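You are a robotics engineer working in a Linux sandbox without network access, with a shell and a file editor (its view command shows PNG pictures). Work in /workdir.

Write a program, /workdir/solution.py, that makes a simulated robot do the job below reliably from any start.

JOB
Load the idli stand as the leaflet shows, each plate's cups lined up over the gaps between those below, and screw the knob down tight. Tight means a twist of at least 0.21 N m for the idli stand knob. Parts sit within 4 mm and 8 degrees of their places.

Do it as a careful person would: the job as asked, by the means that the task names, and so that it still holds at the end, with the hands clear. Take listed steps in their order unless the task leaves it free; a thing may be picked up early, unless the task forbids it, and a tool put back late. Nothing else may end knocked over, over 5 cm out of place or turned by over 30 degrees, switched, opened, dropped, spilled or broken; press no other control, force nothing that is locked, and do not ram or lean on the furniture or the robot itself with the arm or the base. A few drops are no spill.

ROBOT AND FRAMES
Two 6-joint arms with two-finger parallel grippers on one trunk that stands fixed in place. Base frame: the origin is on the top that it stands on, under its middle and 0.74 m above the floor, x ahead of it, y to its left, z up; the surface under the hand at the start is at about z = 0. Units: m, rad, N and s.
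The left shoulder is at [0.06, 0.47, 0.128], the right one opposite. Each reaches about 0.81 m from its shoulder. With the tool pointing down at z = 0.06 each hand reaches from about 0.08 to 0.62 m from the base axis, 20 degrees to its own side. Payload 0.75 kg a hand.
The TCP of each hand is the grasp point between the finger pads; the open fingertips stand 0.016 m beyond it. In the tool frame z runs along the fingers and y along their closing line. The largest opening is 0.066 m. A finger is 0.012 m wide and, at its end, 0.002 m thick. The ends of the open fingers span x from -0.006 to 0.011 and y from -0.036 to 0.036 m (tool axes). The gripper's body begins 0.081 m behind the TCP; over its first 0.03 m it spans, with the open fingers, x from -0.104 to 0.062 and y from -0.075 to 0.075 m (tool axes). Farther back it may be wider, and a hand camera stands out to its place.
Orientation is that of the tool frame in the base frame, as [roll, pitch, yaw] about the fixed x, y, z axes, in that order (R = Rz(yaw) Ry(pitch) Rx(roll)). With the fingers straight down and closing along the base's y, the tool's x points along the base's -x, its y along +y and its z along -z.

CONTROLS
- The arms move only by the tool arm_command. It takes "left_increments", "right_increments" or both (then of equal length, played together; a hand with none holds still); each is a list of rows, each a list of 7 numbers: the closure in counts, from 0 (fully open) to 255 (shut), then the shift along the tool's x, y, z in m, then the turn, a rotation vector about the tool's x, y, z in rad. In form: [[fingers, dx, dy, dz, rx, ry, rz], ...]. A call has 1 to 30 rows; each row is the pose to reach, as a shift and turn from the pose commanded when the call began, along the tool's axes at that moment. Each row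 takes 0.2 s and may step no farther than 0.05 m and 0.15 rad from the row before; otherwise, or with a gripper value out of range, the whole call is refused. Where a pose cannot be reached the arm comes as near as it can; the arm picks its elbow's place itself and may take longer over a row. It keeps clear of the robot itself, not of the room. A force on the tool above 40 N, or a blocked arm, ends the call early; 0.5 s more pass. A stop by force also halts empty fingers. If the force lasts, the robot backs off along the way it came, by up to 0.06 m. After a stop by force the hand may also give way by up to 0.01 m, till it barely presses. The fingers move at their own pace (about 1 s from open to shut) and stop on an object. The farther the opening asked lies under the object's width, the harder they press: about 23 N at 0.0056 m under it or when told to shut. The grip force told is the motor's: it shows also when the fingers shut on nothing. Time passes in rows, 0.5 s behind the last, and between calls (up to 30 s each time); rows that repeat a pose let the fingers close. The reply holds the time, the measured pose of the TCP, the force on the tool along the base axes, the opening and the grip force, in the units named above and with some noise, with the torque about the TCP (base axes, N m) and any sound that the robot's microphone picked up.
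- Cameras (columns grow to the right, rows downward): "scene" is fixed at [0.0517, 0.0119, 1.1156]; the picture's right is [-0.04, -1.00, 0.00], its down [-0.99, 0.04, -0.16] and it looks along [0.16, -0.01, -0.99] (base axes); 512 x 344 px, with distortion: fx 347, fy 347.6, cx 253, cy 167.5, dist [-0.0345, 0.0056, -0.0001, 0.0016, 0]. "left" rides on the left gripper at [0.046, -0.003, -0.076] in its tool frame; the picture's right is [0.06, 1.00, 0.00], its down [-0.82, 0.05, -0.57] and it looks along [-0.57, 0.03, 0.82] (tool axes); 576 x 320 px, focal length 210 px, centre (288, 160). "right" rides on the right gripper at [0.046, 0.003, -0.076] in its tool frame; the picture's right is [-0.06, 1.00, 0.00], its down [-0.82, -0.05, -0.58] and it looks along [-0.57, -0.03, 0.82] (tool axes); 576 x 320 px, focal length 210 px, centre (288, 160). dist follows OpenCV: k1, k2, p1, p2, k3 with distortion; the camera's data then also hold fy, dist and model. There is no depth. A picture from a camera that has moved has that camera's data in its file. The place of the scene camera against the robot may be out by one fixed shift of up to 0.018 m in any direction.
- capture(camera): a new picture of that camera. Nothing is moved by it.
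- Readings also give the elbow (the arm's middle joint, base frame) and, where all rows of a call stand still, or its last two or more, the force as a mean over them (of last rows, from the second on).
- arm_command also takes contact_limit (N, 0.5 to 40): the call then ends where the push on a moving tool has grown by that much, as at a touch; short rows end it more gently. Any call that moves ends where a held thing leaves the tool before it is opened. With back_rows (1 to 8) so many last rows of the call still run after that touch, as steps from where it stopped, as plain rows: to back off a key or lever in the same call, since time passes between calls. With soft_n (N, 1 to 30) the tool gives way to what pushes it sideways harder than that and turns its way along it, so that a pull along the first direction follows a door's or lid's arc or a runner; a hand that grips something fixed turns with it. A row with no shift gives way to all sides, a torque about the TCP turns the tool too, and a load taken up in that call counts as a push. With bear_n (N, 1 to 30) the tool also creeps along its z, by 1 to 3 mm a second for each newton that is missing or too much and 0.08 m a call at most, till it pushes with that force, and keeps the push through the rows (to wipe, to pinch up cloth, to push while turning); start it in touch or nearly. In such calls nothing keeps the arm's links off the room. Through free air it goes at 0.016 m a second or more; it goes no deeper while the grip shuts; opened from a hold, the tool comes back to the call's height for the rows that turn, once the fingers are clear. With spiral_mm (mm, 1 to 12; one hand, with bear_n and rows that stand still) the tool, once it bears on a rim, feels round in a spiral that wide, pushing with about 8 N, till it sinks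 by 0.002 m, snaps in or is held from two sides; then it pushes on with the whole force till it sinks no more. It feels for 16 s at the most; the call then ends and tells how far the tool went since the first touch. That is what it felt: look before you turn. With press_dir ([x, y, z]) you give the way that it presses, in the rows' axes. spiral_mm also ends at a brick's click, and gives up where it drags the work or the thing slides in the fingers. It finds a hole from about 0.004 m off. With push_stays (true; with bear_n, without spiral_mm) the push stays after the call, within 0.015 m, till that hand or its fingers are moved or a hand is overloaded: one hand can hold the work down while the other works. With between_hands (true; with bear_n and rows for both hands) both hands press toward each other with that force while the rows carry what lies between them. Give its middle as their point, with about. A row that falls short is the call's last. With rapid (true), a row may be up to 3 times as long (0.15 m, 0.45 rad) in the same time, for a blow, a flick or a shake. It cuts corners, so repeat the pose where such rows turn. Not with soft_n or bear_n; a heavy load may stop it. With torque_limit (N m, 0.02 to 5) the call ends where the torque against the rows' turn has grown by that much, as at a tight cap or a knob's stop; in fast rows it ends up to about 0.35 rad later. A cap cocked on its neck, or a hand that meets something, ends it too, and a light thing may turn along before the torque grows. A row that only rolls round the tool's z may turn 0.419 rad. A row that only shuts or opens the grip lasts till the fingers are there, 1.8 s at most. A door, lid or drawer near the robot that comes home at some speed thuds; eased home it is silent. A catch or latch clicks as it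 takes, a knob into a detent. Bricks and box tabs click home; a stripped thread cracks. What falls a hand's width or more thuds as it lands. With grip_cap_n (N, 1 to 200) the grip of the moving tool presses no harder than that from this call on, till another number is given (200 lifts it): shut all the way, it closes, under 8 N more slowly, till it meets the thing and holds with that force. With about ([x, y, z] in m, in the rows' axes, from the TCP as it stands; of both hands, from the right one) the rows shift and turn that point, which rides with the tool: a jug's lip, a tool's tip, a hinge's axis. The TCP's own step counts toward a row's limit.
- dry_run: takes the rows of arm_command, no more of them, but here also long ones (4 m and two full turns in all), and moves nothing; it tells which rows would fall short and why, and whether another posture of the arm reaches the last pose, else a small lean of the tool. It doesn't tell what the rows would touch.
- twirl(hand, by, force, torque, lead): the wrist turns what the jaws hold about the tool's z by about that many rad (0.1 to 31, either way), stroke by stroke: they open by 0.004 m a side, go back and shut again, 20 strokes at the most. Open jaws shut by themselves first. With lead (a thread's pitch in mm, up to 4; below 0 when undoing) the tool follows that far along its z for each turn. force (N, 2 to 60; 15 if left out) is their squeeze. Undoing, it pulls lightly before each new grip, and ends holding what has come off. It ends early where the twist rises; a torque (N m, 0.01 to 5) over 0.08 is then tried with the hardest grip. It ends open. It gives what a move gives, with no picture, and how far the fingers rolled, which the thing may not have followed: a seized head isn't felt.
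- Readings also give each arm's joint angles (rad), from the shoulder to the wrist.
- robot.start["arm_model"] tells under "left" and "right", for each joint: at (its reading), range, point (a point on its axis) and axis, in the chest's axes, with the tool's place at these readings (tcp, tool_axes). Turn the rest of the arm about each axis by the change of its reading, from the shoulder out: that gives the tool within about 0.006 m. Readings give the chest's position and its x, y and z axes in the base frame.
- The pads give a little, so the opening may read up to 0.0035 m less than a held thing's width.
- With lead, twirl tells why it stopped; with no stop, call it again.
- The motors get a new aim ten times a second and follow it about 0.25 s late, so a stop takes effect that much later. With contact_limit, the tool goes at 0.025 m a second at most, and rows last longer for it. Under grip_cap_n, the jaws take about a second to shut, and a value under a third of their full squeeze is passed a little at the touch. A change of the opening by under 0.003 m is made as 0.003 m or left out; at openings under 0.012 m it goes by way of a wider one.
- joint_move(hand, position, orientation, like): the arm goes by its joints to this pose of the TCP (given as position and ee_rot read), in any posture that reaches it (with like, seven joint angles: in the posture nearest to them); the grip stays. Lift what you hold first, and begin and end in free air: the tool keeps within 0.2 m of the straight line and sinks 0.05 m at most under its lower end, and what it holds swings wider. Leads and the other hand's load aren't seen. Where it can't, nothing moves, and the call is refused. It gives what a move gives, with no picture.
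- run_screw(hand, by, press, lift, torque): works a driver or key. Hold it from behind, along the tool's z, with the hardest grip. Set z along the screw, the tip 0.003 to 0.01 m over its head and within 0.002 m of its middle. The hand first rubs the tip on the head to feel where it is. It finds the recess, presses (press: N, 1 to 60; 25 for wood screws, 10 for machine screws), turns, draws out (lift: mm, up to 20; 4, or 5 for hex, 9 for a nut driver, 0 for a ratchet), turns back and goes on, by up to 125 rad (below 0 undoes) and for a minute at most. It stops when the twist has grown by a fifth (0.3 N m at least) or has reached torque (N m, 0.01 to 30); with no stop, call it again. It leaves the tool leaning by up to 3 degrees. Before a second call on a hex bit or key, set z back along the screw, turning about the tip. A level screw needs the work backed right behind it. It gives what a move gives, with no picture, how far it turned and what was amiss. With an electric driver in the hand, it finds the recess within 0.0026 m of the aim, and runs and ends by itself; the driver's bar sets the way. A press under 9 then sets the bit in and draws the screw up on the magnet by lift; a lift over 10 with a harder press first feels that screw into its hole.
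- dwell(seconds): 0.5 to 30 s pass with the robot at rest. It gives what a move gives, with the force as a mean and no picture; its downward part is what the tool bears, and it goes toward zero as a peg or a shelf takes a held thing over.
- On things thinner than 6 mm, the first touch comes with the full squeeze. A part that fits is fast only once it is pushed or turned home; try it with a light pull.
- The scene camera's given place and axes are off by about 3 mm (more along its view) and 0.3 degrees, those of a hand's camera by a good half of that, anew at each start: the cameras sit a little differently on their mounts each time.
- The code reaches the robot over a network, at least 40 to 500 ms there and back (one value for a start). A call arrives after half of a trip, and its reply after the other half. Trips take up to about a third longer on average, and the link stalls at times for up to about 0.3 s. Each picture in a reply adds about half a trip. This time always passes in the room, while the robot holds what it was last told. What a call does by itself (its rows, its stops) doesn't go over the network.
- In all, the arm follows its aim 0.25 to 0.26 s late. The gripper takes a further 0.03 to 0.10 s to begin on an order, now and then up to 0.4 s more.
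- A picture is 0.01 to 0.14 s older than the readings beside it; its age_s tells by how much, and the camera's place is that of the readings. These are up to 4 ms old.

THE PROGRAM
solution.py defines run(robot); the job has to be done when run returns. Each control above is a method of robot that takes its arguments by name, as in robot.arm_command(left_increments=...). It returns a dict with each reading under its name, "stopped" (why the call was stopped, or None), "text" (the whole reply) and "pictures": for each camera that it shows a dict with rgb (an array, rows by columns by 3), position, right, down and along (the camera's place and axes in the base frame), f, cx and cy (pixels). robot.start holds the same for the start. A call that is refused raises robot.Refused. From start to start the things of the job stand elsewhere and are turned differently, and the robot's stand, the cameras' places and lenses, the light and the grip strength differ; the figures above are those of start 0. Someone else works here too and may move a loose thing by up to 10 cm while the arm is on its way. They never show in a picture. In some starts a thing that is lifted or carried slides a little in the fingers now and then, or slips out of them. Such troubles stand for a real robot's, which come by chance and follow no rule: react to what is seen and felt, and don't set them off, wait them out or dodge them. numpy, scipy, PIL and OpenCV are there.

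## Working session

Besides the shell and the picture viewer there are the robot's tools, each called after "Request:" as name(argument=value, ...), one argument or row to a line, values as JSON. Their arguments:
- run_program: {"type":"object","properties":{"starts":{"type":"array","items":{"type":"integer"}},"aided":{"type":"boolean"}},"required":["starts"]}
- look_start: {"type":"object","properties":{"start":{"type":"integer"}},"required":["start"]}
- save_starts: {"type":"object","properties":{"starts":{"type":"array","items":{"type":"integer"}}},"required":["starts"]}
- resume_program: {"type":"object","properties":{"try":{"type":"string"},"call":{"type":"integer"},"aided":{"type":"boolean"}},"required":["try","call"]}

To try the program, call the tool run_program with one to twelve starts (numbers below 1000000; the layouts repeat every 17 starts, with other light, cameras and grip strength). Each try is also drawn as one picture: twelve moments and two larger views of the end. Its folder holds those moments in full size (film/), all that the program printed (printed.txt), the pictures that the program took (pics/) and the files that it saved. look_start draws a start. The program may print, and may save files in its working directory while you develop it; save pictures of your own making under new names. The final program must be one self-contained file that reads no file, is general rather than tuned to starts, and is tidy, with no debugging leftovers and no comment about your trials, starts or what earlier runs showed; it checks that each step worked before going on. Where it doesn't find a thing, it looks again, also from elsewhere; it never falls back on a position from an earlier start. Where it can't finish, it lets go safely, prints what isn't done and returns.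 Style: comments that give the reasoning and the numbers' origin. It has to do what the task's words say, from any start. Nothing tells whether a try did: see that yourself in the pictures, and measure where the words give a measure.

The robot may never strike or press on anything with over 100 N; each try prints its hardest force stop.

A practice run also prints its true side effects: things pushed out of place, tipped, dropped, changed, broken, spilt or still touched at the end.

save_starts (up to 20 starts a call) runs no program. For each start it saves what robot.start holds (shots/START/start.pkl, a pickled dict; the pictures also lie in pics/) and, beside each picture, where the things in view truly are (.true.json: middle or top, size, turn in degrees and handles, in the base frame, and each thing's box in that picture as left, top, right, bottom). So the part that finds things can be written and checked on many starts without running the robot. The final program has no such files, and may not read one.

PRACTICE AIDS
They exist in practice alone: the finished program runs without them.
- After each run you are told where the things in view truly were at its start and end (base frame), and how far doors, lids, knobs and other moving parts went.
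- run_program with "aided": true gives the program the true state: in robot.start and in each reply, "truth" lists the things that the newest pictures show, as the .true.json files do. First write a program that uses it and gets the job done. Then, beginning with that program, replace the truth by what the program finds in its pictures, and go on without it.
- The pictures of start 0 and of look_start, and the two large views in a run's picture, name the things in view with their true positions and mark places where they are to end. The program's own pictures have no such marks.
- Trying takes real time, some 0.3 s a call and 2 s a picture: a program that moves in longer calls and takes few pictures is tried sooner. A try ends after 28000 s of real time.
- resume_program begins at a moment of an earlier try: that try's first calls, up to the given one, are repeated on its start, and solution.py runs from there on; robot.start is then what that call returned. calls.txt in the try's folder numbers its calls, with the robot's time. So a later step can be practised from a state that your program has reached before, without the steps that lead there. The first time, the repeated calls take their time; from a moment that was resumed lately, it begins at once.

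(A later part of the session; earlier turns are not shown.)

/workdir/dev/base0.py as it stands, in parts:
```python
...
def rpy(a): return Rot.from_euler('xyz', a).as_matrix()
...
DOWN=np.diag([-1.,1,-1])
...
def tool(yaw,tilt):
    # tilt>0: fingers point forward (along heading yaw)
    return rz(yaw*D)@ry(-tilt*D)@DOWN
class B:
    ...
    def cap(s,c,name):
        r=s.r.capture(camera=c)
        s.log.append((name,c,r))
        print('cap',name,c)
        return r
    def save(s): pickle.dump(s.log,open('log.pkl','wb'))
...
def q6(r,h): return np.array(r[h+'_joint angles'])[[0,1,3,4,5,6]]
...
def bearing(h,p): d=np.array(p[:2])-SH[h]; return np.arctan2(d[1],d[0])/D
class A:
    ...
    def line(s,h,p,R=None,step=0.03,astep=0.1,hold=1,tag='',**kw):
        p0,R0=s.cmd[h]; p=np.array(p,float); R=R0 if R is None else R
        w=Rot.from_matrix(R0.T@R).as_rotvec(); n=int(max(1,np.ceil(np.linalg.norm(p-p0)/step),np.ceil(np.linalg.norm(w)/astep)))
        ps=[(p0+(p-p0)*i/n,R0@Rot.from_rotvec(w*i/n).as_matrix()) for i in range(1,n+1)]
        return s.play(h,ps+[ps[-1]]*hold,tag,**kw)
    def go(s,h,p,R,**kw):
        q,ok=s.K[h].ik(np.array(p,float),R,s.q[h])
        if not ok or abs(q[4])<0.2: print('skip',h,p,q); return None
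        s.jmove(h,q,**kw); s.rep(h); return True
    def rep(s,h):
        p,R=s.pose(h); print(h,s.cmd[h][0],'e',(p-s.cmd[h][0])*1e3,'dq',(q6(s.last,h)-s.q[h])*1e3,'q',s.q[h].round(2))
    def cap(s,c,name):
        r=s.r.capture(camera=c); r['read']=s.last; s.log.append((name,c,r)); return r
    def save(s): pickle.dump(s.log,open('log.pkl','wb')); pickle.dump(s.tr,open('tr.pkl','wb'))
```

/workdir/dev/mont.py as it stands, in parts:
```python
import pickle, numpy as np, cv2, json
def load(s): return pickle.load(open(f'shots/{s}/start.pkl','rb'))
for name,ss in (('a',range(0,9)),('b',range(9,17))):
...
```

Request:
run_program(
  starts=[0],
)

```text
start 0: the program ran to its end; ended at 257 s after 245 calls; force stops 0; side effects: none; picture: runs/005_start0/film.png
truly, at the start (base frame, m): idli stand middle [0.309, 0.042, 0.081], turned -92.0 degrees; plate spacer middle [0.467, 0.034, 0.009], turned 110.0 degrees; filled idli plate middle [0.359, 0.229, 0.014], turned -92.0 degrees; plate spacer middle [0.161, 0.188, 0.009], turned 74.0 degrees; filled idli plate middle [0.379, -0.136, 0.014], turned -8.0 degrees; plate spacer middle [0.237, 0.14, 0.009], turned 112.0 degrees; filled idli plate middle [0.363, 0.477, 0.014], turned -77.0 degrees; plate spacer middle [0.22, -0.12, 0.009], turned -22.0 degrees; filled idli plate middle [0.149, -0.296, 0.014], turned 160.0 degrees; locking collar middle [0.41, 0.097, 0.005], turned 117.0 degrees; idli stand knob middle [0.142, 0.049, 0.013], turned -66.0 degrees; idli stand leaflet middle [0.61, 0.047, 0.133], turned -91.0 degrees
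truly, at the end (base frame, m): idli stand middle [0.309, 0.042, 0.081], turned -92.0 degrees; plate spacer middle [0.467, 0.034, 0.009], turned 110.0 degrees; filled idli plate middle [0.359, 0.229, 0.014], turned -92.0 degrees; plate spacer middle [0.161, 0.188, 0.009], turned 74.0 degrees; filled idli plate middle [0.379, -0.136, 0.014], turned -8.0 degrees; plate spacer middle [0.237, 0.14, 0.009], turned 112.0 degrees; filled idli plate middle [0.363, 0.477, 0.014], turned -77.0 degrees; plate spacer middle [0.22, -0.12, 0.009], turned -22.0 degrees; filled idli plate middle [0.149, -0.296, 0.014], turned 160.0 degrees; locking collar middle [0.41, 0.097, 0.005], turned 117.0 degrees; idli stand knob middle [0.142, 0.049, 0.013], turned -66.0 degrees; idli stand leaflet middle [0.61, 0.047, 0.133], turned -91.0 degrees
left [0.3636 0.208  0.215 ] e [0.2 0.3 0. ] dq [  2.3159   9.0729 -10.4848  -3.5495  16.1733  -1.0105] q [0.71 0.14 1.44 0.   1.56 0.71]
left [0.3  0.12 0.24] e [ 0.6001 -1.6003 -4.8998] dq [  3.208   23.7454 -17.4068  -0.245   23.2445  -0.9171] q [ 1.1  -0.09  1.74 -0.34  1.04  0.68]
left [0.3  0.12 0.24] e [-0.1999 -0.4013 -0.6997] dq [ 2.2165  7.7453 -8.403   1.749  14.2438 -8.905 ] q [ 1.1  -0.09  1.74 -0.34  1.04  0.68]
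left [0.3  0.12 0.24] e [-0.0999 -0.2013 -0.8997] dq [ 2.2165  7.7453 -8.403   1.749  14.2438 -8.905 ] q [ 1.1  -0.09  1.74 -0.34  1.04  0.68]
left [0.3  0.12 0.24] e [ 0.0001 -0.1013 -0.9997] dq [ 2.2165  7.7453 -8.403   1.749  14.2438 -8.905 ] q [ 1.1  -0.09  1.74 -0.34  1.04  0.68]
```

```bash
cd /workdir; python3 -c "import matplotlib; print(matplotlib.__version__)"; cat > dev/t3.py <<'E'
exec(open('dev/base0.py').read())
tr=pickle.load(open('runs/005_start0/tr.pkl','rb'))
for j in range(6):
    T=[t for t in tr if t[0]==f'j{j}']
    q0=T[-1][2]
    print('joint',j)
    print(' cmd ',' '.join('%4.0f'%((t[2][j]-q0[j])*1e3) for t in T))
    print(' read',' '.join('%4.0f'%((q6(t[4],'left')[j]-q0[j])*1e3) for t in T))
    if j in(0,1):
      for k in range(6):
        if k!=j: print('   q%d'%k,' '.join('%4.0f'%((q6(t[4],'left')[k]-q0[k])*1e3) for t in T))
      print(' ez  ',' '.join('%4.1f'%((t[4]['left_position'][2]-t[3][0][2])*1e3) for t in T))
print([t[4]['time'] for t in tr[:10]])
E
python3 dev/t3.py
```

```text
joint 0
 cmd     2    5    7   10   12   14   17   19   22   24   22   19   17   14   12   10    7    5    2    0   -2   -5   -7  -10  -12  -14  -17  -19  -22  -24  -22  -19  -17  -14  -12  -10   -7   -5   -2    0
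 read    5    9    9   14   16   17   19   21   24   26   26   26   24   22   21   21   17   14   12    7    5    3    0   -4   -5   -7   -9  -12  -12  -14  -14  -14  -14  -12   -9   -7   -7   -5   -2    2
   q1   22   22   22   22   22   20   20   20   20   20   20   18   18   18   18   18   17   17   17   17   17   17   15   15   15   15   15   15   13   13   13   13   13   13   13   13   13   13   13   13
   q2  -15  -15  -13  -13  -13  -13  -13  -12  -12  -12  -12  -10  -10  -10  -10  -10   -8   -8  -10  -10   -8   -8   -8   -8   -8   -8   -8   -8   -8   -8   -8   -8   -8   -8  -10  -10  -10  -10  -10  -10
   q3   -1   -3   -3   -3   -3   -5   -5   -5   -5   -5   -5   -5   -3   -3   -5   -5   -5   -1   -1    2    2   -0   -0    2   -0   -0   -0   -0   -0   -1   -1   -1   -1   -1   -3   -5    4    6    6    2
   q4   23   23   23   23   21   21   21   21   21   21   21   20   20   18   18   18   18   20   20   20   20   18   18   18   18   18   16   16   16   16   16   16   18   18   18   20   20   20   20   20
   q5   -1   -1   -1   -1    1    1    1    1    1    1    1    1   -4   -6   -1   -1   -1   -2   -2   -4   -4   -1   -2   -6   -1   -1   -2   -6   -1   -1   -1   -1    1    1    1    1   -6   -6   -2   -4
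 ez   -4.9 -5.1 -5.0 -4.9 -4.9 -5.0 -5.0 -5.0 -5.2 -5.1 -5.2 -5.1 -5.1 -4.9 -4.7 -4.6 -4.7 -5.2 -4.8 -4.9 -4.8 -4.9 -4.8 -4.7 -4.6 -4.6 -4.4 -4.3 -4.1 -3.8 -3.7 -3.5 -3.3 -3.3 -2.9 -2.8 -3.1 -2.9 -2.9 -2.7
joint 1
 cmd     4    8   12   16   20   24   28   32   36   40   36   32   28   24   20   16   12    8    4    0   -4   -8  -12  -16  -20  -24  -28  -32  -36  -40  -36  -32  -28  -24  -20  -16  -12   -8   -4    0
 read   13   11   11   13   17   18   22   22   27   34   34   34   34   34   34   34   34   34   31   27   20   18   15   10    8   -1   -4   -6   -9  -13  -15  -15  -16  -16  -16  -16  -16   -9   -9   -9
   q0    3    3    3    3    3    3    3    3    3    3    3    3    3    3    3    3    3    3    3    5    3    3    3    3    3    3    3    3    3    3    3    3    3    3    3    2    2    2    2    2
   q2  -10  -10  -10   -8   -8   -8   -8   -8   -8   -8   -8   -8   -6   -6   -8   -8   -8   -8   -8   -8   -8   -8   -8   -8   -8  -10   -8   -8  -10  -10  -10  -10  -10  -10  -10  -10  -10  -10  -10   -8
   q3    2   -0   -0   -1   -1   -1   -1   -1   -1   -0   -0    2   -1   -1   -1   -1   -1   -1   -5   -5    2    2    2    2    2    2    2    2   -0    6    2    2   -0   -0   -0   -0   -0    2    2   -0
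   q4   20   14   16   16   16   13   18   14   14   14   20   16   16   20   18   18   20   20   20   21   18   18   18   14   16   16   14   18   18   18   14   14   14   14   14   14   14   20   18   14
   q5   -2   -2   -2    1   -2   -1   -1   -1   -1   -1   -1   -4   -2   -2   -2   -2   -2   -2    1    1   -9   -9   -9   -8   -8   -8   -8   -8   -8   -6   -6   -6   -6   -6   -6   -6   -6   -6   -4   -4
 ez   -1.0  1.0  2.4  3.9  3.5  4.9  4.8  6.5  5.7  4.2  2.1  0.7 -1.0 -2.9 -4.4 -6.0 -7.4 -9.1 -9.2 -9.1 -8.2 -8.8 -9.3 -8.1 -9.5 -7.6 -7.4 -8.9 -9.0 -9.3 -6.0 -4.3 -2.4 -0.8  0.9  2.5  4.1  3.0  4.8  6.1
joint 2
 cmd     4    8   12   16   20   24   28   32   36   40   36   32   28   24   20   16   12    8    4    0   -4   -8  -12  -16  -20  -24  -28  -32  -36  -40  -36  -32  -28  -24  -20  -16  -12   -8   -4    0
 read   -8   -8    1    6    6    9   11   16   25   25   25   25   25   25   16   13   11    8    6    1  -10  -12  -15  -17  -19  -24  -26  -36  -40  -43  -43  -43  -43  -36  -34  -29  -26  -24  -22  -13
joint 3
 cmd     8   16   24   32   40   48   56   64   72   80   72   64   56   48   40   32   24   16    8    0   -8  -16  -24  -32  -40  -48  -56  -64  -72  -80  -72  -64  -56  -48  -40  -32  -24  -16   -8    0
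 read    7   14   21   27   35   42   51   63   70   77   68   67   60   49   42   35   32   14    7    6    6  -12  -19  -22  -38  -47  -47  -55  -62  -80  -76  -69  -62  -55  -45  -38  -31  -22  -15   -8
joint 4
 cmd     8   16   24   32   40   48   56   64   72   80   72   64   56   48   40   32   24   16    8    0   -8  -16  -24  -32  -40  -48  -56  -64  -72  -80  -72  -64  -56  -48  -40  -32  -24  -16   -8    0
 read   23   25   32   49   55   58   72   77   83   86   89   79   77   67   58   46   44   35   28   25   14    6   -8   -8  -20  -34  -34  -45  -54  -66  -62  -61  -55  -31  -24  -17  -13  -10    0    7
joint 5
 cmd     8   16   24   32   40   48   56   64   72   80   72   64   56   48   40   32   24   16    8    0   -8  -16  -24  -32  -40  -48  -56  -64  -72  -80  -72  -64  -56  -48  -40  -32  -24  -16   -8    0
 read    3   10   19   24   33   41   50   61   61   71   71   68   54   48   47   27   20   19   15   -1   -9   -9  -28  -30  -34  -55  -58  -60  -65  -79  -79  -74  -67  -60  -51  -42  -34  -27  -16   -9
[1.1, 3.9, 4.9, 5.9, 6.9, 7.9, 8.9, 9.9, 10.9, 11.9]Traceback (most recent call last):
  File "<string>", line 1, in <module>
    import matplotlib; print(matplotlib.__version__)
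    ^^^^^^^^^^^^^^^^^
ModuleNotFoundError: No module named 'matplotlib'
```

```bash
cd /workdir; cat dev/base0.py > solution.py; cat >> solution.py <<'E'
def run(robot):
    a=A(robot); rng=np.random.default_rng(1)
    T=robot.start['truth']
    if isinstance(T,dict): print(T); T=T['things']
    pickle.dump(robot.start,open('start.pkl','wb'))
    stand=np.array([t for t in T if t['name']=='idli stand'][0]['centre'])
    for h,sg in (('left',1),('right',-1)):
        p=a.cmd[h][0].copy(); p[2]=0.26; a.go(h,p,DOWN)
        a.go(h,[0.28,sg*0.58,0.28],tool(sg*25,0))
    a.cap('scene','scene0')
    for h,sg in (('left',1),('right',-1)):
        for p,yaw,t in (([0.2,0.42,0.3],-20,0),([0.3,0.42,0.3],0,-20),([0.3,0.2,0.3],-20,-20),([0.2,0.2,0.3],-50,0),([0.15,0.2,0.28],-90,-15),([0.25,0.25,0.26],-45,15)):
            if a.go(h,[p[0],sg*p[1],p[2]],tool(sg*yaw,t)): a.cap(h,'survey')
        k=0
        for t in T:
            c=np.array(t['centre'])
            if t['name'] in('idli stand','idli stand leaflet') or sg*(c[1]-stand[1])<0 or c[0]<0.1 or c[0]>0.44: continue
            k+=1; psi=sg*(35 if c[0]<0.3 else -35)
            R=tool(bearing(h,c)+psi,32 if 'knob' not in t['name'] else 0)
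            if not a.go(h,[c[0],c[1],0.24],R): continue
            for z in (0.13,0.055):
                a.line(h,[c[0],c[1],z],R); a.rep(h); a.cap(h,t['name']+str(z))
            a.line(h,[c[0],c[1],0.24],R)
        for psi in (-35,0,35):
            R=tool(bearing(h,stand)+psi,32)
            if a.go(h,[stand[0],stand[1],0.215],R):
                a.cap(h,'rod215')
                a.line(h,[stand[0],stand[1],0.19],R); a.rep(h); a.cap(h,'rod190')
                a.line(h,[stand[0],stand[1],0.215],R)
        b=bearing(h,stand); u=np.array([np.cos(b*D),np.sin(b*D),0])
        for back,z,t in ((0.08,0.22,10),(0.10,0.2,32),(0.12,0.15,25),(0.10,0.24,0)):
            if a.go(h,np.r_[stand[:2],z]-back*u,tool(b,t)): a.cap(h,'stand')
        a.go(h,[0.28,sg*0.58,0.28],tool(sg*25,0))
    a.save()
E
```

```text
(no output)
```

Request:
run_program(
  starts=[0,9,12],
  aided=true,
)

```text
start 0: the program ran to its end; ended at 205 s after 131 calls; force stops 0; side effects: none; picture: runs/006_start0/film.png
truly, at the start (base frame, m): idli stand middle [0.309, 0.042, 0.081], turned -92.0 degrees; plate spacer middle [0.467, 0.034, 0.009], turned 110.0 degrees; filled idli plate middle [0.359, 0.229, 0.014], turned -92.0 degrees; plate spacer middle [0.161, 0.188, 0.009], turned 74.0 degrees; filled idli plate middle [0.379, -0.136, 0.014], turned -8.0 degrees; plate spacer middle [0.237, 0.14, 0.009], turned 112.0 degrees; filled idli plate middle [0.363, 0.477, 0.014], turned -77.0 degrees; plate spacer middle [0.22, -0.12, 0.009], turned -22.0 degrees; filled idli plate middle [0.149, -0.296, 0.014], turned 160.0 degrees; locking collar middle [0.41, 0.097, 0.005], turned 117.0 degrees; idli stand knob middle [0.142, 0.049, 0.013], turned -66.0 degrees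; idli stand leaflet middle [0.61, 0.047, 0.133], turned -91.0 degrees
truly, at the end (base frame, m): idli stand middle [0.309, 0.042, 0.081], turned -92.0 degrees; plate spacer middle [0.467, 0.034, 0.009], turned 110.0 degrees; filled idli plate middle [0.359, 0.229, 0.014], turned -92.0 degrees; plate spacer middle [0.161, 0.188, 0.009], turned 74.0 degrees; filled idli plate middle [0.379, -0.136, 0.014], turned -8.0 degrees; plate spacer middle [0.237, 0.14, 0.009], turned 112.0 degrees; filled idli plate middle [0.363, 0.477, 0.014], turned -77.0 degrees; plate spacer middle [0.22, -0.12, 0.009], turned -22.0 degrees; filled idli plate middle [0.149, -0.296, 0.014], turned 160.0 degrees; locking collar middle [0.41, 0.097, 0.005], turned 117.0 degrees; idli stand knob middle [0.142, 0.049, 0.013], turned -66.0 degrees; pan support middle [0.125, 0.85, 0.032], turned -86.0 degrees
.1001] dq [ -2.8186  16.4257 -13.5761   4.6434  16.9174 -13.4506] q [ 1.34 -0.18  1.83 -0.44  1.12  0.93]
right [ 0.22 -0.12  0.13] e [-0.1 -1.7  8.4] dq [ -0.8711 -20.2941  -5.6445   8.7077  16.4797 -14.4984] q [ 1.34 -0.08  2.11 -0.57  0.79  1.15]
right [ 0.22  -0.12   0.055] e [ 0.6 -0.5  9.4] dq [ -0.926  -23.8317  -5.7403  22.7234  19.6649 -26.562 ] q [ 1.34  0.07  2.23 -0.77  0.58  1.41]
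right [ 0.149 -0.296  0.24 ] e [-0.7  1.   5. ] dq [  0.0273   4.6049 -18.8708   3.2055   9.9033 -10.0706] q [ 1.61 -0.8   2.27 -0.5   1.43  1.13]
right [ 0.149 -0.296  0.13 ] e [-1.9 -2.2  7.6] dq [ 12.9284 -30.1112 -11.9941   9.5844  31.3922  -6.4605] q [ 1.61 -0.75  2.62 -0.57  1.08  1.34]
right [ 0.149 -0.296  0.055] e [-0.8 -1.3  8.2] dq [ 12.7887 -41.5049  -8.7287  24.3313  39.6091 -24.1471] q [ 1.61 -0.56  2.81 -0.75  0.77  1.64]
right [0.309 0.042 0.215] e [-3.3995 -3.7985  2.3008] dq [ 2.805  -5.2915 -3.8346  3.1187 29.2642 -3.6055] q [ 1.24  0.46  1.06 -0.39  1.21  0.8 ]
right [0.309 0.042 0.19 ] e [-2.3 -1.1  5.5] dq [  2.8     -1.7077 -17.1423   6.6923  24.514   -6.6334] q [ 1.24  0.46  1.15 -0.4   1.13  0.83]
right [0.309 0.042 0.215] e [ -0.1999   1.4001 -14.6999] dq [  3.8629  31.4456 -12.6672  -5.1399  21.3342   3.7295] q [ 1.12  0.37  1.21  0.    1.01 -0.  ]
right [0.309 0.042 0.19 ] e [  0.4   0.6 -10.5] dq [  0.8649  27.0149 -16.2605  -5.1386  23.355    2.7249] q [ 1.12  0.37  1.29  0.    0.93 -0.  ]
right [0.309 0.042 0.215] e [-2.0997 -1.9996  1.9003] dq [ 1.918  -7.48    4.651  -5.3312  5.9752  7.9188] q [ 0.99  0.46  1.06  0.39  1.21 -0.8 ]
right [0.309 0.042 0.19 ] e [-0.8 -0.2  7.1] dq [  1.9247  -1.8793 -19.6804  -6.9036  22.232   11.944 ] q [ 0.99  0.46  1.15  0.4   1.13 -0.83]
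right [ 0.274  -0.0299  0.22  ] e [  2.1881   2.1434 -10.7999] dq [ -4.1365  33.1202 -17.5479   4.8678  14.5658  -8.2793] q [ 1.12  0.34  1.15  0.    1.48 -0.  ]
right [ 0.2653 -0.0479  0.2   ] e [ 0.3352 -0.4707 -6.8001] dq [ -1.1519  19.3134 -12.5503  -3.1334  28.3459   0.7048] q [ 1.12  0.03  1.73  0.    0.82 -0.  ]
right [ 0.2565 -0.0659  0.15  ] e [ 0.0821 -1.285   8.7   ] dq [ -1.1516 -15.4404  -9.8033  -2.145   17.1791   0.7085] q [ 1.12  0.07  1.82  0.    0.82 -0.  ]
right [ 0.2653 -0.0479  0.24  ] e [-0.8649 -2.2708  2.6001] dq [-1.1344 -4.5493  0.1214  1.8747  9.0309 -4.2829] q [ 1.12  0.42  0.95  0.    1.78 -0.  ]
right [ 0.28 -0.58  0.28] e [ 2.1 -2.7 -0.4] dq [-14.4138  26.0475 -20.6158   9.8939  19.1715 -17.0371] q [-0.46 -0.36  1.76  0.    1.74 -0.03]

start 9: the program ran to its end; ended at 221 s after 131 calls; force stops 0; side effects: none; picture: runs/006_start9/film.png
truly, at the start (base frame, m): idli stand middle [0.37, 0.023, 0.081], turned -165.0 degrees; filled idli plate middle [0.4, 0.225, 0.014], turned -82.0 degrees; plate spacer middle [0.193, 0.061, 0.009], turned 72.0 degrees; filled idli plate middle [0.34, -0.17, 0.014], turned 163.0 degrees; plate spacer middle [0.237, 0.11, 0.009], turned 142.0 degrees; filled idli plate middle [0.253, 0.405, 0.014], turned -64.0 degrees; plate spacer middle [0.194, -0.066, 0.009], turned 87.0 degrees; filled idli plate middle [0.366, -0.413, 0.014], turned 64.0 degrees; locking collar middle [0.241, 0.064, 0.005], turned 160.0 degrees; idli stand knob middle [0.192, 0.001, 0.013], turned -96.0 degrees; idli stand leaflet middle [0.609, 0.033, 0.133], turned -89.0 degrees
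truly, at the end (base frame, m): idli stand middle [0.37, 0.023, 0.081], turned -165.0 degrees; plate spacer middle [0.087, 0.125, 0.009], turned 164.0 degrees; filled idli plate middle [0.4, 0.225, 0.014], turned -82.0 degrees; plate spacer middle [0.193, 0.061, 0.009], turned 72.0 degrees; filled idli plate middle [0.34, -0.17, 0.014], turned 163.0 degrees; plate spacer middle [0.237, 0.11, 0.009], turned 142.0 degrees; filled idli plate middle [0.253, 0.405, 0.014], turned -64.0 degrees; plate spacer middle [0.194, -0.066, 0.009], turned 87.0 degrees; filled idli plate middle [0.366, -0.413, 0.014], turned 64.0 degrees; locking collar middle [0.241, 0.064, 0.005], turned 160.0 degrees; idli stand knob middle [0.192, 0.001, 0.013], turned -96.0 degrees
ght [ 0.366 -0.413  0.24 ] e [ 2.8003  0.3998 -2.5995] dq [  0.5245  22.3272 -14.0526  -0.1214  11.7844   5.4262] q [-0.08 -0.42  2.04  0.46  1.17 -0.98]
right [ 0.366 -0.413  0.13 ] e [0.3 0.7 4.1] dq [-0.4973 -6.9319 -9.4483 -0.9524 16.2969  5.941 ] q [-0.08 -0.32  2.34  0.59  0.82 -1.22]
right [ 0.366 -0.413  0.055] e [1.6 0.5 6.1] dq [ -2.5218 -10.7619 -12.5639 -13.7061  22.5574  15.0395] q [-0.08 -0.14  2.48  0.83  0.58 -1.53]
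right [0.192 0.001 0.24 ] e [-0.8992 -2.5972  2.4019] dq [ 1.536  -7.      4.2345 -0.5338  6.5602 -6.0481] q [1.3  0.52 0.78 0.   1.84 0.61]
right [0.192 0.001 0.13 ] e [-1.4  0.3 -7.2] dq [ 2.536  20.535  -9.2509 -0.5317 10.5112 -3.8378] q [1.3  0.48 1.21 0.   1.45 0.61]
right [0.192 0.001 0.055] e [ 0.  -0.3  6.3] dq [  1.536  -11.3878  -3.6805  -0.567   11.863   -5.7166] q [1.3  0.54 1.36 0.   1.23 0.61]
right [0.37  0.023 0.215] e [-0.7985  0.1029 -3.3982] dq [ 1.7484  6.1369 -4.0256  3.8289  8.053  -2.2991] q [ 1.13  0.52  0.97 -0.38  1.24  0.78]
right [0.37  0.023 0.19 ] e [-0.6 -0.2 -3.7] dq [ 1.7491  9.8234 -7.2867  2.4152 11.1585 -2.4616] q [ 1.13  0.51  1.06 -0.4   1.16  0.81]
right [0.37  0.023 0.215] e [  0.5001   2.4001 -18.8999] dq [  2.4997  39.2419 -13.568   -3.0885  16.4798   0.8897] q [ 1.01  0.42  1.13  0.    1.04 -0.  ]
right [0.37  0.023 0.19 ] e [ -0.5   1.5 -16.3] dq [  2.5014  34.4397 -13.101   -2.0902  18.8122   0.8927] q [ 1.01  0.42  1.21  0.    0.95 -0.  ]
right [0.37  0.023 0.215] e [-1.3996 -0.9995  1.6003] dq [ 2.2575 -1.9758 -4.7078 -5.9427 11.877   5.9584] q [ 0.89  0.52  0.97  0.38  1.25 -0.78]
right [0.37  0.023 0.19 ] e [-0.6  0.1  5.3] dq [  0.2562   0.744  -21.0287  -6.5351  22.0119   8.1382] q [ 0.89  0.51  1.06  0.4   1.16 -0.82]
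right [ 0.3274 -0.0447  0.22  ] e [  2.585    0.624  -13.1999] dq [ -5.4991  35.6141 -14.845    4.9373  17.4103  -8.1502] q [ 1.01  0.39  1.06  0.    1.51 -0.  ]
right [ 0.3168 -0.0617  0.2   ] e [ 1.0316  0.8554 -9.9   ] dq [ -0.503   27.7848 -13.7238  -2.1008  21.0896  -2.0981] q [ 1.01  0.07  1.68  0.    0.83 -0.  ]
right [ 0.3061 -0.0786  0.15  ] e [-0.9225 -1.4142  5.7   ] dq [-0.503  -9.621  -4.8592  1.8962 13.4569 -2.0972] q [ 1.01  0.11  1.76  0.    0.83 -0.  ]
right [ 0.3168 -0.0617  0.24  ] e [-0.7685 -0.6448  3.0003] dq [ 1.5016 -1.0288 -6.7366 -0.0547  7.4098  0.8285] q [ 1.01  0.48  0.84  0.    1.82 -0.  ]
right [ 0.28 -0.58  0.28] e [ 3.2016 -2.0998 -3.5983] dq [-7.4124 26.3033 -8.979   8.966   6.3205 -8.8762] q [-0.46 -0.36  1.76  0.    1.74 -0.03]

start 12: the program ran to its end; ended at 222 s after 142 calls; force stops 0; side effects: none; picture: runs/006_start12/film.png
truly, at the start (base frame, m): idli stand middle [0.32, -0.059, 0.081], turned -89.0 degrees; plate spacer middle [0.15, -0.059, 0.009], turned -93.0 degrees; filled idli plate middle [0.382, 0.145, 0.014], turned -82.0 degrees; plate spacer middle [0.392, -0.424, 0.009], turned -46.0 degrees; filled idli plate middle [0.4, -0.245, 0.014], turned -104.0 degrees; plate spacer middle [0.268, -0.191, 0.009], turned -157.0 degrees; filled idli plate middle [0.207, 0.312, 0.014], turned -80.0 degrees; plate spacer middle [0.151, -0.117, 0.009], turned -168.0 degrees; filled idli plate middle [0.273, -0.426, 0.014], turned -91.0 degrees; locking collar middle [0.231, 0.099, 0.005], turned -111.0 degrees; idli stand knob middle [0.184, -0.003, 0.013], turned -83.0 degrees; idli stand leaflet middle [0.609, -0.06, 0.133], turned -90.0 degrees
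truly, at the end (base frame, m): idli stand middle [0.32, -0.059, 0.081], turned -89.0 degrees; plate spacer middle [0.15, -0.059, 0.009], turned -93.0 degrees; filled idli plate middle [0.382, 0.145, 0.014], turned -82.0 degrees; plate spacer middle [0.392, -0.424, 0.009], turned -46.0 degrees; filled idli plate middle [0.4, -0.245, 0.014], turned -104.0 degrees; plate spacer middle [0.268, -0.191, 0.009], turned -157.0 degrees; filled idli plate middle [0.207, 0.312, 0.014], turned -80.0 degrees; plate spacer middle [0.151, -0.117, 0.009], turned -168.0 degrees; filled idli plate middle [0.273, -0.426, 0.014], turned -91.0 degrees; locking collar middle [0.231, 0.099, 0.005], turned -111.0 degrees; idli stand knob middle [0.184, -0.003, 0.013], turned -83.0 degrees; pan support middle [0.125, 0.75, 0.032], turned -86.0 degrees
1  -9.2673   2.0818   1.5753  15.8668 -11.2158] q [ 1.53 -0.24  1.89 -0.44  1.13  0.94]
right [ 0.151 -0.117  0.13 ] e [ 0.9 -0.9  7.3] dq [  0.4819 -15.3696  -9.4621   4.2013  17.4581 -10.9121] q [ 1.53 -0.14  2.18 -0.58  0.8   1.17]
right [ 0.151 -0.117  0.055] e [1.7 0.9 7.1] dq [ -1.4856 -14.5387  -8.4555   8.5167  14.5412 -19.4628] q [ 1.53  0.01  2.3  -0.79  0.58  1.45]
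right [ 0.273 -0.426  0.24 ] e [2.3007 1.6992 4.7001] dq [-10.1078   9.2443 -22.3963  11.9367   5.2217 -22.8468] q [ 0.64 -0.73  2.24 -0.49  1.35  1.08]
right [ 0.273 -0.426  0.13 ] e [-0.7 -0.4  6.2] dq [ -4.0429 -21.5718 -11.2416  13.6309  14.7875 -19.2896] q [ 0.64 -0.66  2.58 -0.57  1.    1.3 ]
right [ 0.273 -0.426  0.055] e [-0.3 -0.8  7.6] dq [ -7.9698 -38.1131  -5.9815  30.7159  19.4061 -47.0203] q [ 0.64 -0.46  2.76 -0.78  0.71  1.62]
right [ 0.32  -0.059  0.215] e [-2.7    -3.9998  0.7001] dq [ 3.5579 -5.2692  1.4251 -0.0302 22.5329  1.535 ] q [ 1.16  0.16  1.52 -0.43  1.08  0.89]
right [ 0.32  -0.059  0.19 ] e [-1.3  0.9  6. ] dq [  3.5637  -1.1008 -17.6501   5.3999  20.9897  -5.3641] q [ 1.16  0.17  1.58 -0.45  1.01  0.93]
right [ 0.32  -0.059  0.215] e [  0.6001   2.     -11.2   ] dq [  4.1808  29.5551 -13.4068  -6.8244  17.8662   5.5503] q [ 1.01  0.08  1.62 -0.    0.89 -0.  ]
right [ 0.32  -0.059  0.19 ] e [-0.4  0.4 -5.1] dq [ 4.1809 13.8783 -9.3414 -6.8176 16.4781  5.5398] q [ 1.01  0.09  1.69 -0.    0.81 -0.  ]
right [ 0.32  -0.059  0.215] e [-1.6998 -2.2     0.8   ] dq [ 0.9452 -6.8328  3.7884 -1.7916  6.7717 -0.1313] q [ 0.86  0.16  1.52  0.43  1.08 -0.89]
right [ 0.32  -0.059  0.19 ] e [-0.1 -1.4  5.5] dq [ -3.0622  -6.6735 -10.2866  -2.2424  14.2355  -1.2178] q [ 0.86  0.17  1.58  0.45  1.01 -0.93]
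right [ 0.2772 -0.1266  0.22  ] e [ 2.5689  1.6079 -5.7001] dq [ -2.8233  25.0607 -15.5323   2.0948  13.5162  -8.4152] q [ 1.01  0.04  1.56 -0.    1.37 -0.  ]
right [ 0.2665 -0.1435  0.2   ] e [ 0.6612  0.6098 -3.3   ] dq [  0.1237  17.1691 -14.6086  -4.7745  21.4541   3.4606] q [ 1.01 -0.24  2.02 -0.    0.8  -0.  ]
right [ 0.2558 -0.1604  0.15  ] e [0.1534 1.5118 8.7   ] dq [  4.1248  -8.2043 -22.3809  -2.8065  24.4266   5.4703] q [ 1.01 -0.2   2.12 -0.    0.79 -0.  ]
right [ 0.2665 -0.1435  0.24  ] e [-2.1388 -2.0901  1.2001] dq [ 4.1833 -8.2347  7.1254 -2.9304  1.6192  5.5886] q [ 1.01  0.09  1.42 -0.    1.63 -0.  ]
right [ 0.28 -0.58  0.28] e [ 4.2002 -1.8003 -0.0998] dq [ -2.5212  24.5439 -18.9923   7.0923   9.9578  -7.1939] q [-0.46 -0.36  1.76 -0.    1.74 -0.03]
```

```bash
cd /workdir; cat > dev/sheet.py <<'E'
import sys,pickle,cv2,numpy as np
run=sys.argv[1]; sc=float(sys.argv[2]); nc=int(sys.argv[3]); idx=eval(sys.argv[4])
log=pickle.load(open(f'runs/{run}/log.pkl','rb'))
ims=[]
for i in idx:
    name,c,r=log[i]
    im=r['pictures'][c]['rgb'][::-1,::-1,::-1] if c!='scene' else cv2.resize(r['pictures'][c]['rgb'][:,:,::-1],(576,320))
    im=cv2.resize(np.ascontiguousarray(im),None,fx=sc,fy=sc,interpolation=cv2.INTER_AREA if sc<1 else cv2.INTER_CUBIC)
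    cv2.putText(im,f'{i} {c[0]} {name}',(5,15),0,0.5,(0,255,255),1); ims.append(im)
while len(ims)%nc: ims.append(ims[0]*0)
cv2.imwrite('v/a.png',np.vstack([np.hstack(ims[i:i+nc]) for i in range(0,len(ims),nc)]))
print(len(log))
E
python3 dev/sheet.py 006_start0 0.62 5 "range(0,30)"
```

```text
51
```

View /workdir/v/a.png

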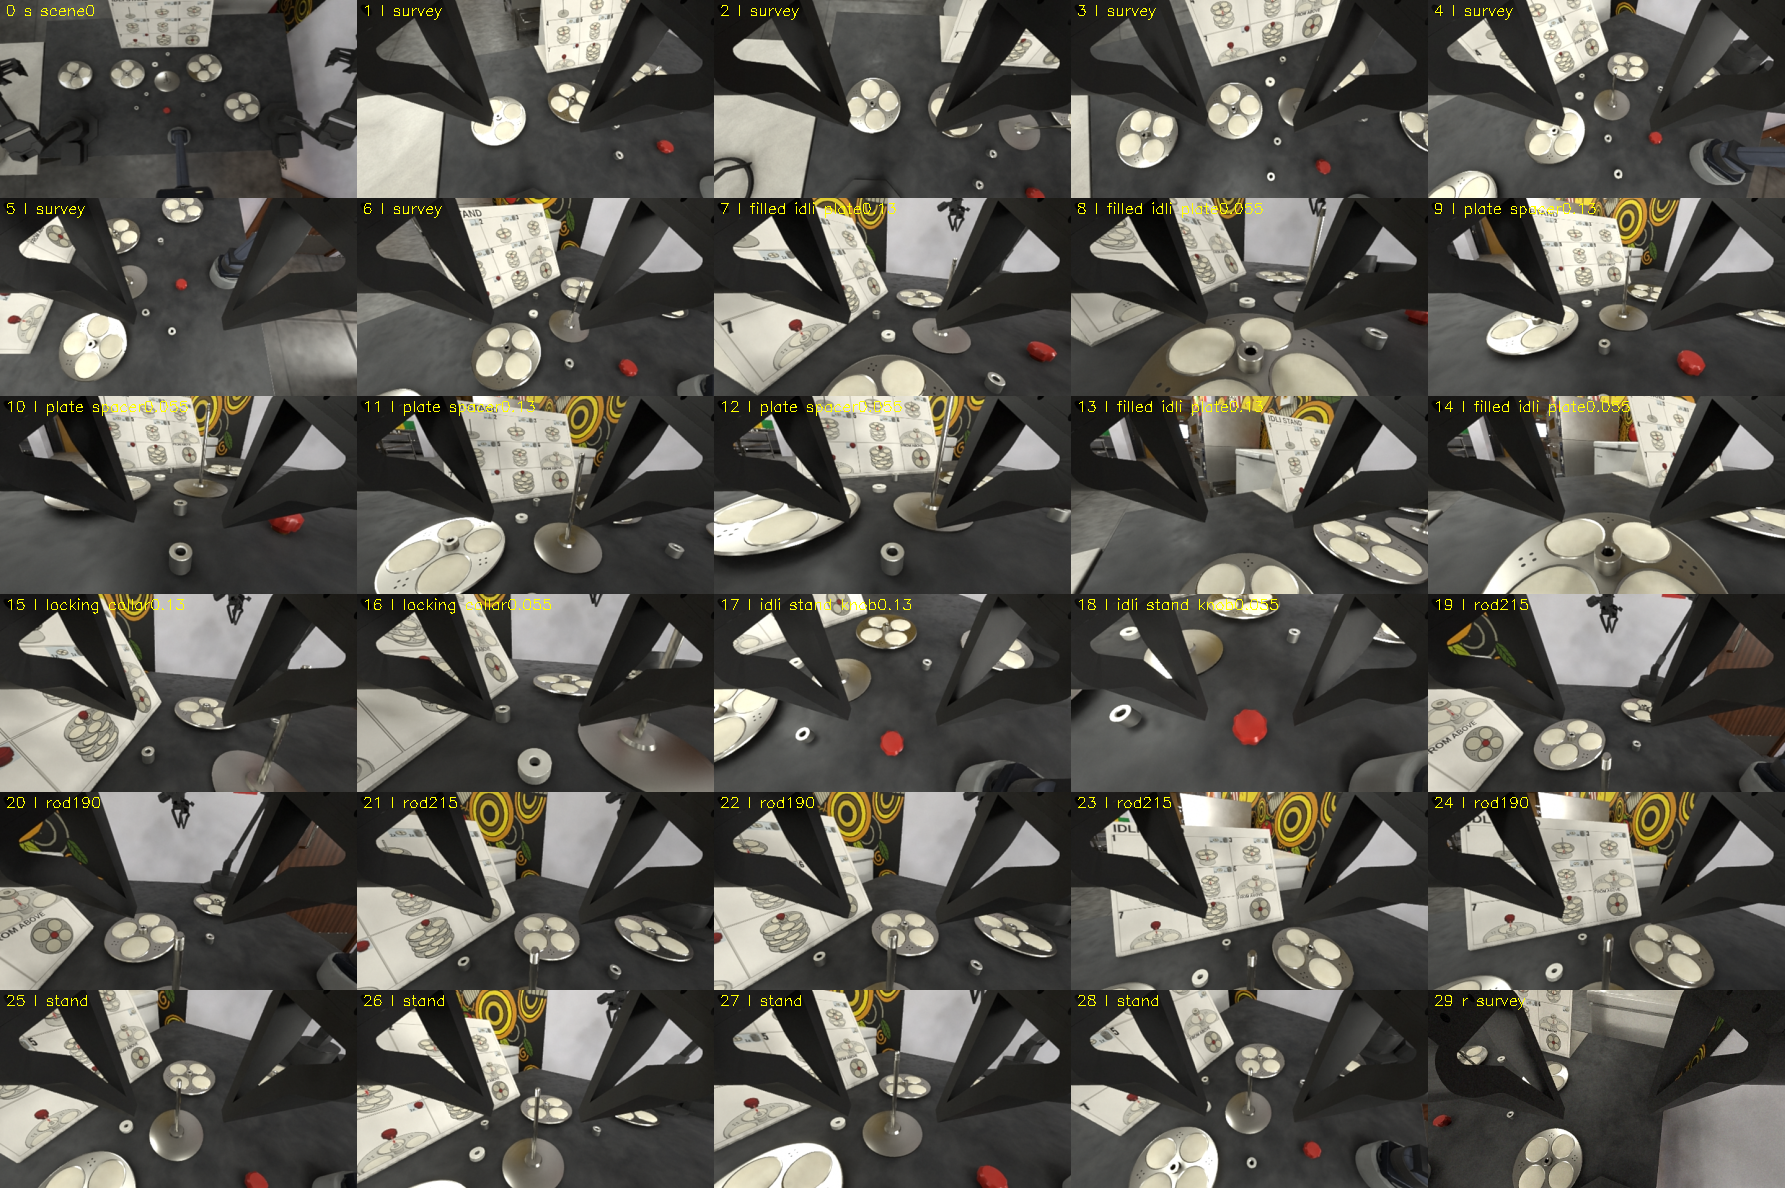

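```bash
cd /workdir; cat > dev/t4.py <<'E'
exec(open('dev/base0.py').read())
from scipy.optimize import least_squares
import sys
an=np.linspace(0,2*np.pi,72,endpoint=False); C=np.c_[np.cos(an),np.sin(an),0*an]
def shape(t):
    n=t['name']; c=np.r_[t['centre'][:2],0]
    ring=lambda r,z:C*r+c+[0,0,z]
    if n=='plate spacer': return np.vstack([ring(.0095,0),ring(.0095,.017)])
    if n=='locking collar': return np.vstack([ring(.014,0),ring(.014,.009)])
    if n=='filled idli plate': return np.vstack([ring(.083,.012),ring(.083,.010),ring(.011,.027)])
    if n=='idli stand': return np.vstack([ring(.06,0),ring(.06,.004),ring(.003,.162)])
    if n=='idli stand knob': return np.vstack([ring(.011,0),ring(.0163,.008),ring(.0163,.023),ring(.014,.026)])
def camof(p): return np.array(p['position']),np.c_[p['right'],p['down'],p['along']]
for run in sys.argv[1:]:
  log=pickle.load(open(f'runs/{run}/log.pkl','rb'))
  for i,(name,c,r) in enumerate(log):
    if c=='scene': continue
    p=r['pictures'][c]; pos,Rc=camof(p)
    T=[t for t in r['truth'] if 'box' in t and shape(t) is not None] if 0 else None
    tj=r['truth']
    if i==1: print(tj[:2])
    break
E
python3 dev/t4.py 006_start0; ls runs/006_start0/pics | head
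```

```text
[{'name': 'idli stand', 'centre': [0.309, 0.042, 0.081], 'size': [0.12, 0.12, 0.162], 'yaw': -92.0, 'tilt': 0, 'foot_top_z': [0.0, 0.162]}, {'name': 'plate spacer', 'centre': [0.467, 0.034, 0.009], 'size': [0.019, 0.019, 0.017], 'yaw': 110.0, 'tilt': 0, 'foot_top_z': [0.0, 0.017]}]
000_left.json
000_left.png
000_right.json
000_right.png
000_scene.json
000_scene.png
007_scene.json
007_scene.png
009_left.json
009_left.png
```

```bash
cd /workdir; cat > dev/t4.py <<'E'
exec(open('dev/base0.py').read())
import sys
an=np.linspace(0,2*np.pi,72,endpoint=False); C=np.c_[np.cos(an),np.sin(an),0*an]
def shape(t):
    n=t['name']; c=np.r_[t['centre'][:2],0]
    ring=lambda r,z:C*r+c+[0,0,z]
    if n=='plate spacer': return [ring(.0095,.017)]
    if n=='locking collar': return [ring(.014,.009)]
    if n=='filled idli plate': return [ring(.083,.012),ring(.011,.027)]
    if n=='idli stand': return [ring(.06,.004),ring(.003,.162)]
    if n=='idli stand knob': return [ring(.014,.026)]
    return []
def camof(p): return np.array(p['position']),np.c_[p['right'],p['down'],p['along']]
ims=[]
for run,ii in (('006_start0',(3,8,25,31)),('006_start9',(3,8,31,36)),('006_start12',(3,8,25,36))):
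  log=pickle.load(open(f'runs/{run}/log.pkl','rb'))
  for i in ii:
    name,c,r=log[i]
    p=r['pictures'][c]; pos,Rc=camof(p); im=p['rgb'][:,:,::-1].copy()
    for t in r['truth']:
        for P in shape(t):
            X=(P-pos)@Rc
            if X[:,2].min()<0.02: continue
            uv=X[:,:2]/X[:,2:]*p['f']+[p['cx'],p['cy']]
            cv2.polylines(im,[np.round(uv*8).astype(np.int32)],True,(0,255,0),1,cv2.LINE_AA,3)
    ims.append(cv2.resize(im[::-1,::-1],None,fx=.78,fy=.78,interpolation=cv2.INTER_AREA))
cv2.imwrite('v/a.png',np.vstack([np.hstack(ims[i:i+4]) for i in range(0,len(ims),4)]))
E
python3 dev/t4.py
```

```text
(no output)
```

View /workdir/v/a.png

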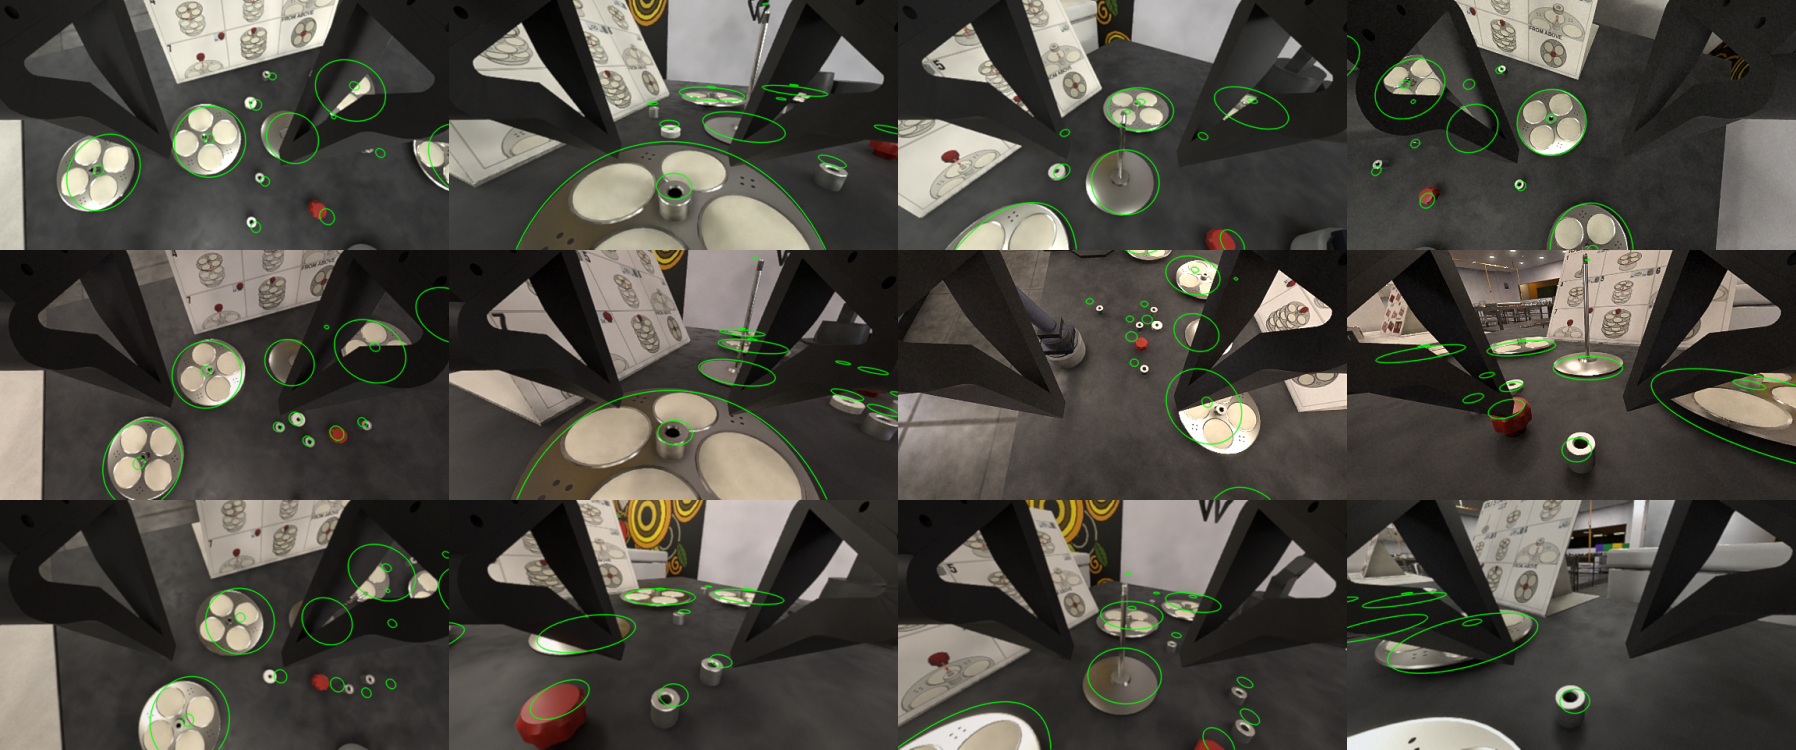

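```bash
cd /workdir; cat > dev/fingers.py <<'E'
exec(open('dev/base0.py').read())
import glob
# median-free estimate of the finger mask: pixels that are dark in all pictures
for c in ('left','right'):
    ims=[]
    for run in ('006_start0','006_start9','006_start12'):
        for name,cc,r in pickle.load(open(f'runs/{run}/log.pkl','rb')):
            if cc==c: ims.append(r['pictures'][c]['rgb'].mean(2))
    m=np.percentile(np.array(ims),90,axis=0)
    cv2.imwrite(f'v/f_{c}.png',cv2.resize(np.clip(m*2,0,255).astype(np.uint8),None,fx=1.5,fy=1.5))
a=np.hstack([cv2.imread(f'v/f_{c}.png') for c in ('left','right')])
for x in range(0,576,50):
    for o in (0,864): cv2.line(a,(o+int(x*1.5),0),(o+int(x*1.5),480),(0,90,0),1); cv2.putText(a,str(x),(o+int(x*1.5),12),0,.4,(0,0,255))
for y in range(0,320,50): cv2.line(a,(0,int(y*1.5)),(1728,int(y*1.5)),(0,90,0),1); cv2.putText(a,str(y),(0,int(y*1.5)),0,.4,(0,0,255))
cv2.imwrite('v/a.png',a)
for s in (0,1,2,3):
    d=pickle.load(open(f'shots/{s}/start.pkl','rb'))
    for c in ('left','right'):
        p=d['pictures'][c]; R=rpy(d[c+'_ee_rot']); print(s,c,R.T@(p['position']-np.array(d[c+'_position'])),R.T@p['right'],R.T@p['along'])
E
python3 dev/fingers.py
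```

```text
0 left [ 0.0447 -0.0022 -0.076 ] [ 0.06    0.9982 -0.0006] [-0.5748  0.035   0.8175]
0 right [ 0.0459  0.0037 -0.0773] [-0.0604  0.9982 -0.0023] [-0.5748 -0.0328  0.8177]
1 left [ 0.0468 -0.0006 -0.076 ] [ 0.0594  0.9983 -0.0009] [-0.5745  0.035   0.8178]
1 right [ 0.0474  0.0034 -0.0771] [-0.0597  0.9982 -0.0009] [-0.5743 -0.0335  0.818 ]
2 left [ 0.0454 -0.0021 -0.0761] [ 0.0585  0.9983 -0.0005] [-0.5736  0.0342  0.8184]
2 right [ 0.0463  0.0034 -0.0767] [-0.0597  0.9982  0.0007] [-0.5736 -0.0349  0.8184]
3 left [ 0.0483 -0.0016 -0.0762] [ 0.0589  0.9983 -0.0018] [-0.5733  0.0352  0.8185]
3 right [ 0.0476  0.0028 -0.0773] [-0.0618  0.9981 -0.0014] [-0.5729 -0.0343  0.8188]
```

View /workdir/v/a.png

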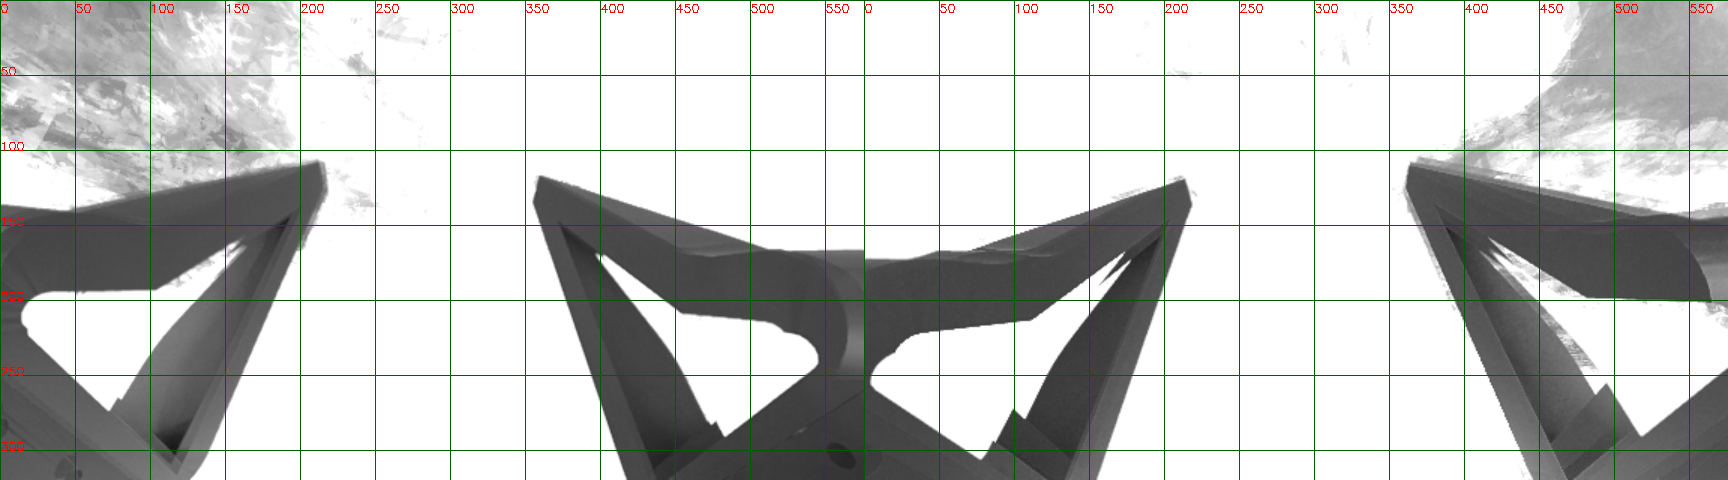

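```bash
cd /workdir; cat > dev/t5.py <<'E'
exec(open('dev/base0.py').read())
rows=[]
for c in ('left','right'):
  for x0 in (195,340):
    ims=[]
    for s in range(17):
        d=pickle.load(open(f'shots/{s}/start.pkl','rb'))
        im=d['pictures'][c]['rgb'][95:150,x0:x0+35,::-1]
        im=cv2.resize((255*(im/255.)**.5).astype(np.uint8),None,fx=3,fy=3,interpolation=cv2.INTER_CUBIC)
        im[::30,:,:]=(0,255,0); im[:,::30,:]=(0,255,0)
        ims.append(im)
    rows.append(np.hstack(ims))
cv2.imwrite('v/a.png',np.vstack(rows))
for c in ('left','right'):
    P=[]
    for s in range(17):
        d=pickle.load(open(f'shots/{s}/start.pkl','rb'));p=d['pictures'][c]; R=rpy(d[c+'_ee_rot']); P.append(np.r_[R.T@(p['position']-np.array(d[c+'_position'])),R.T@p['right'],R.T@p['along']])
    print(np.mean(P,0),np.std(P,0))
E
python3 dev/t5.py
```

```text
[ 0.0462 -0.0024 -0.0761  0.0599  0.9982 -0.0004 -0.5739  0.0347  0.8182] [0.0013 0.0012 0.0001 0.0009 0.0001 0.0009 0.0007 0.0008 0.0005]
[ 0.0465  0.003  -0.077  -0.0597  0.9982 -0.0001 -0.5739 -0.0343  0.8182] [0.0007 0.0005 0.0002 0.0011 0.0001 0.0011 0.0005 0.0011 0.0004]
```

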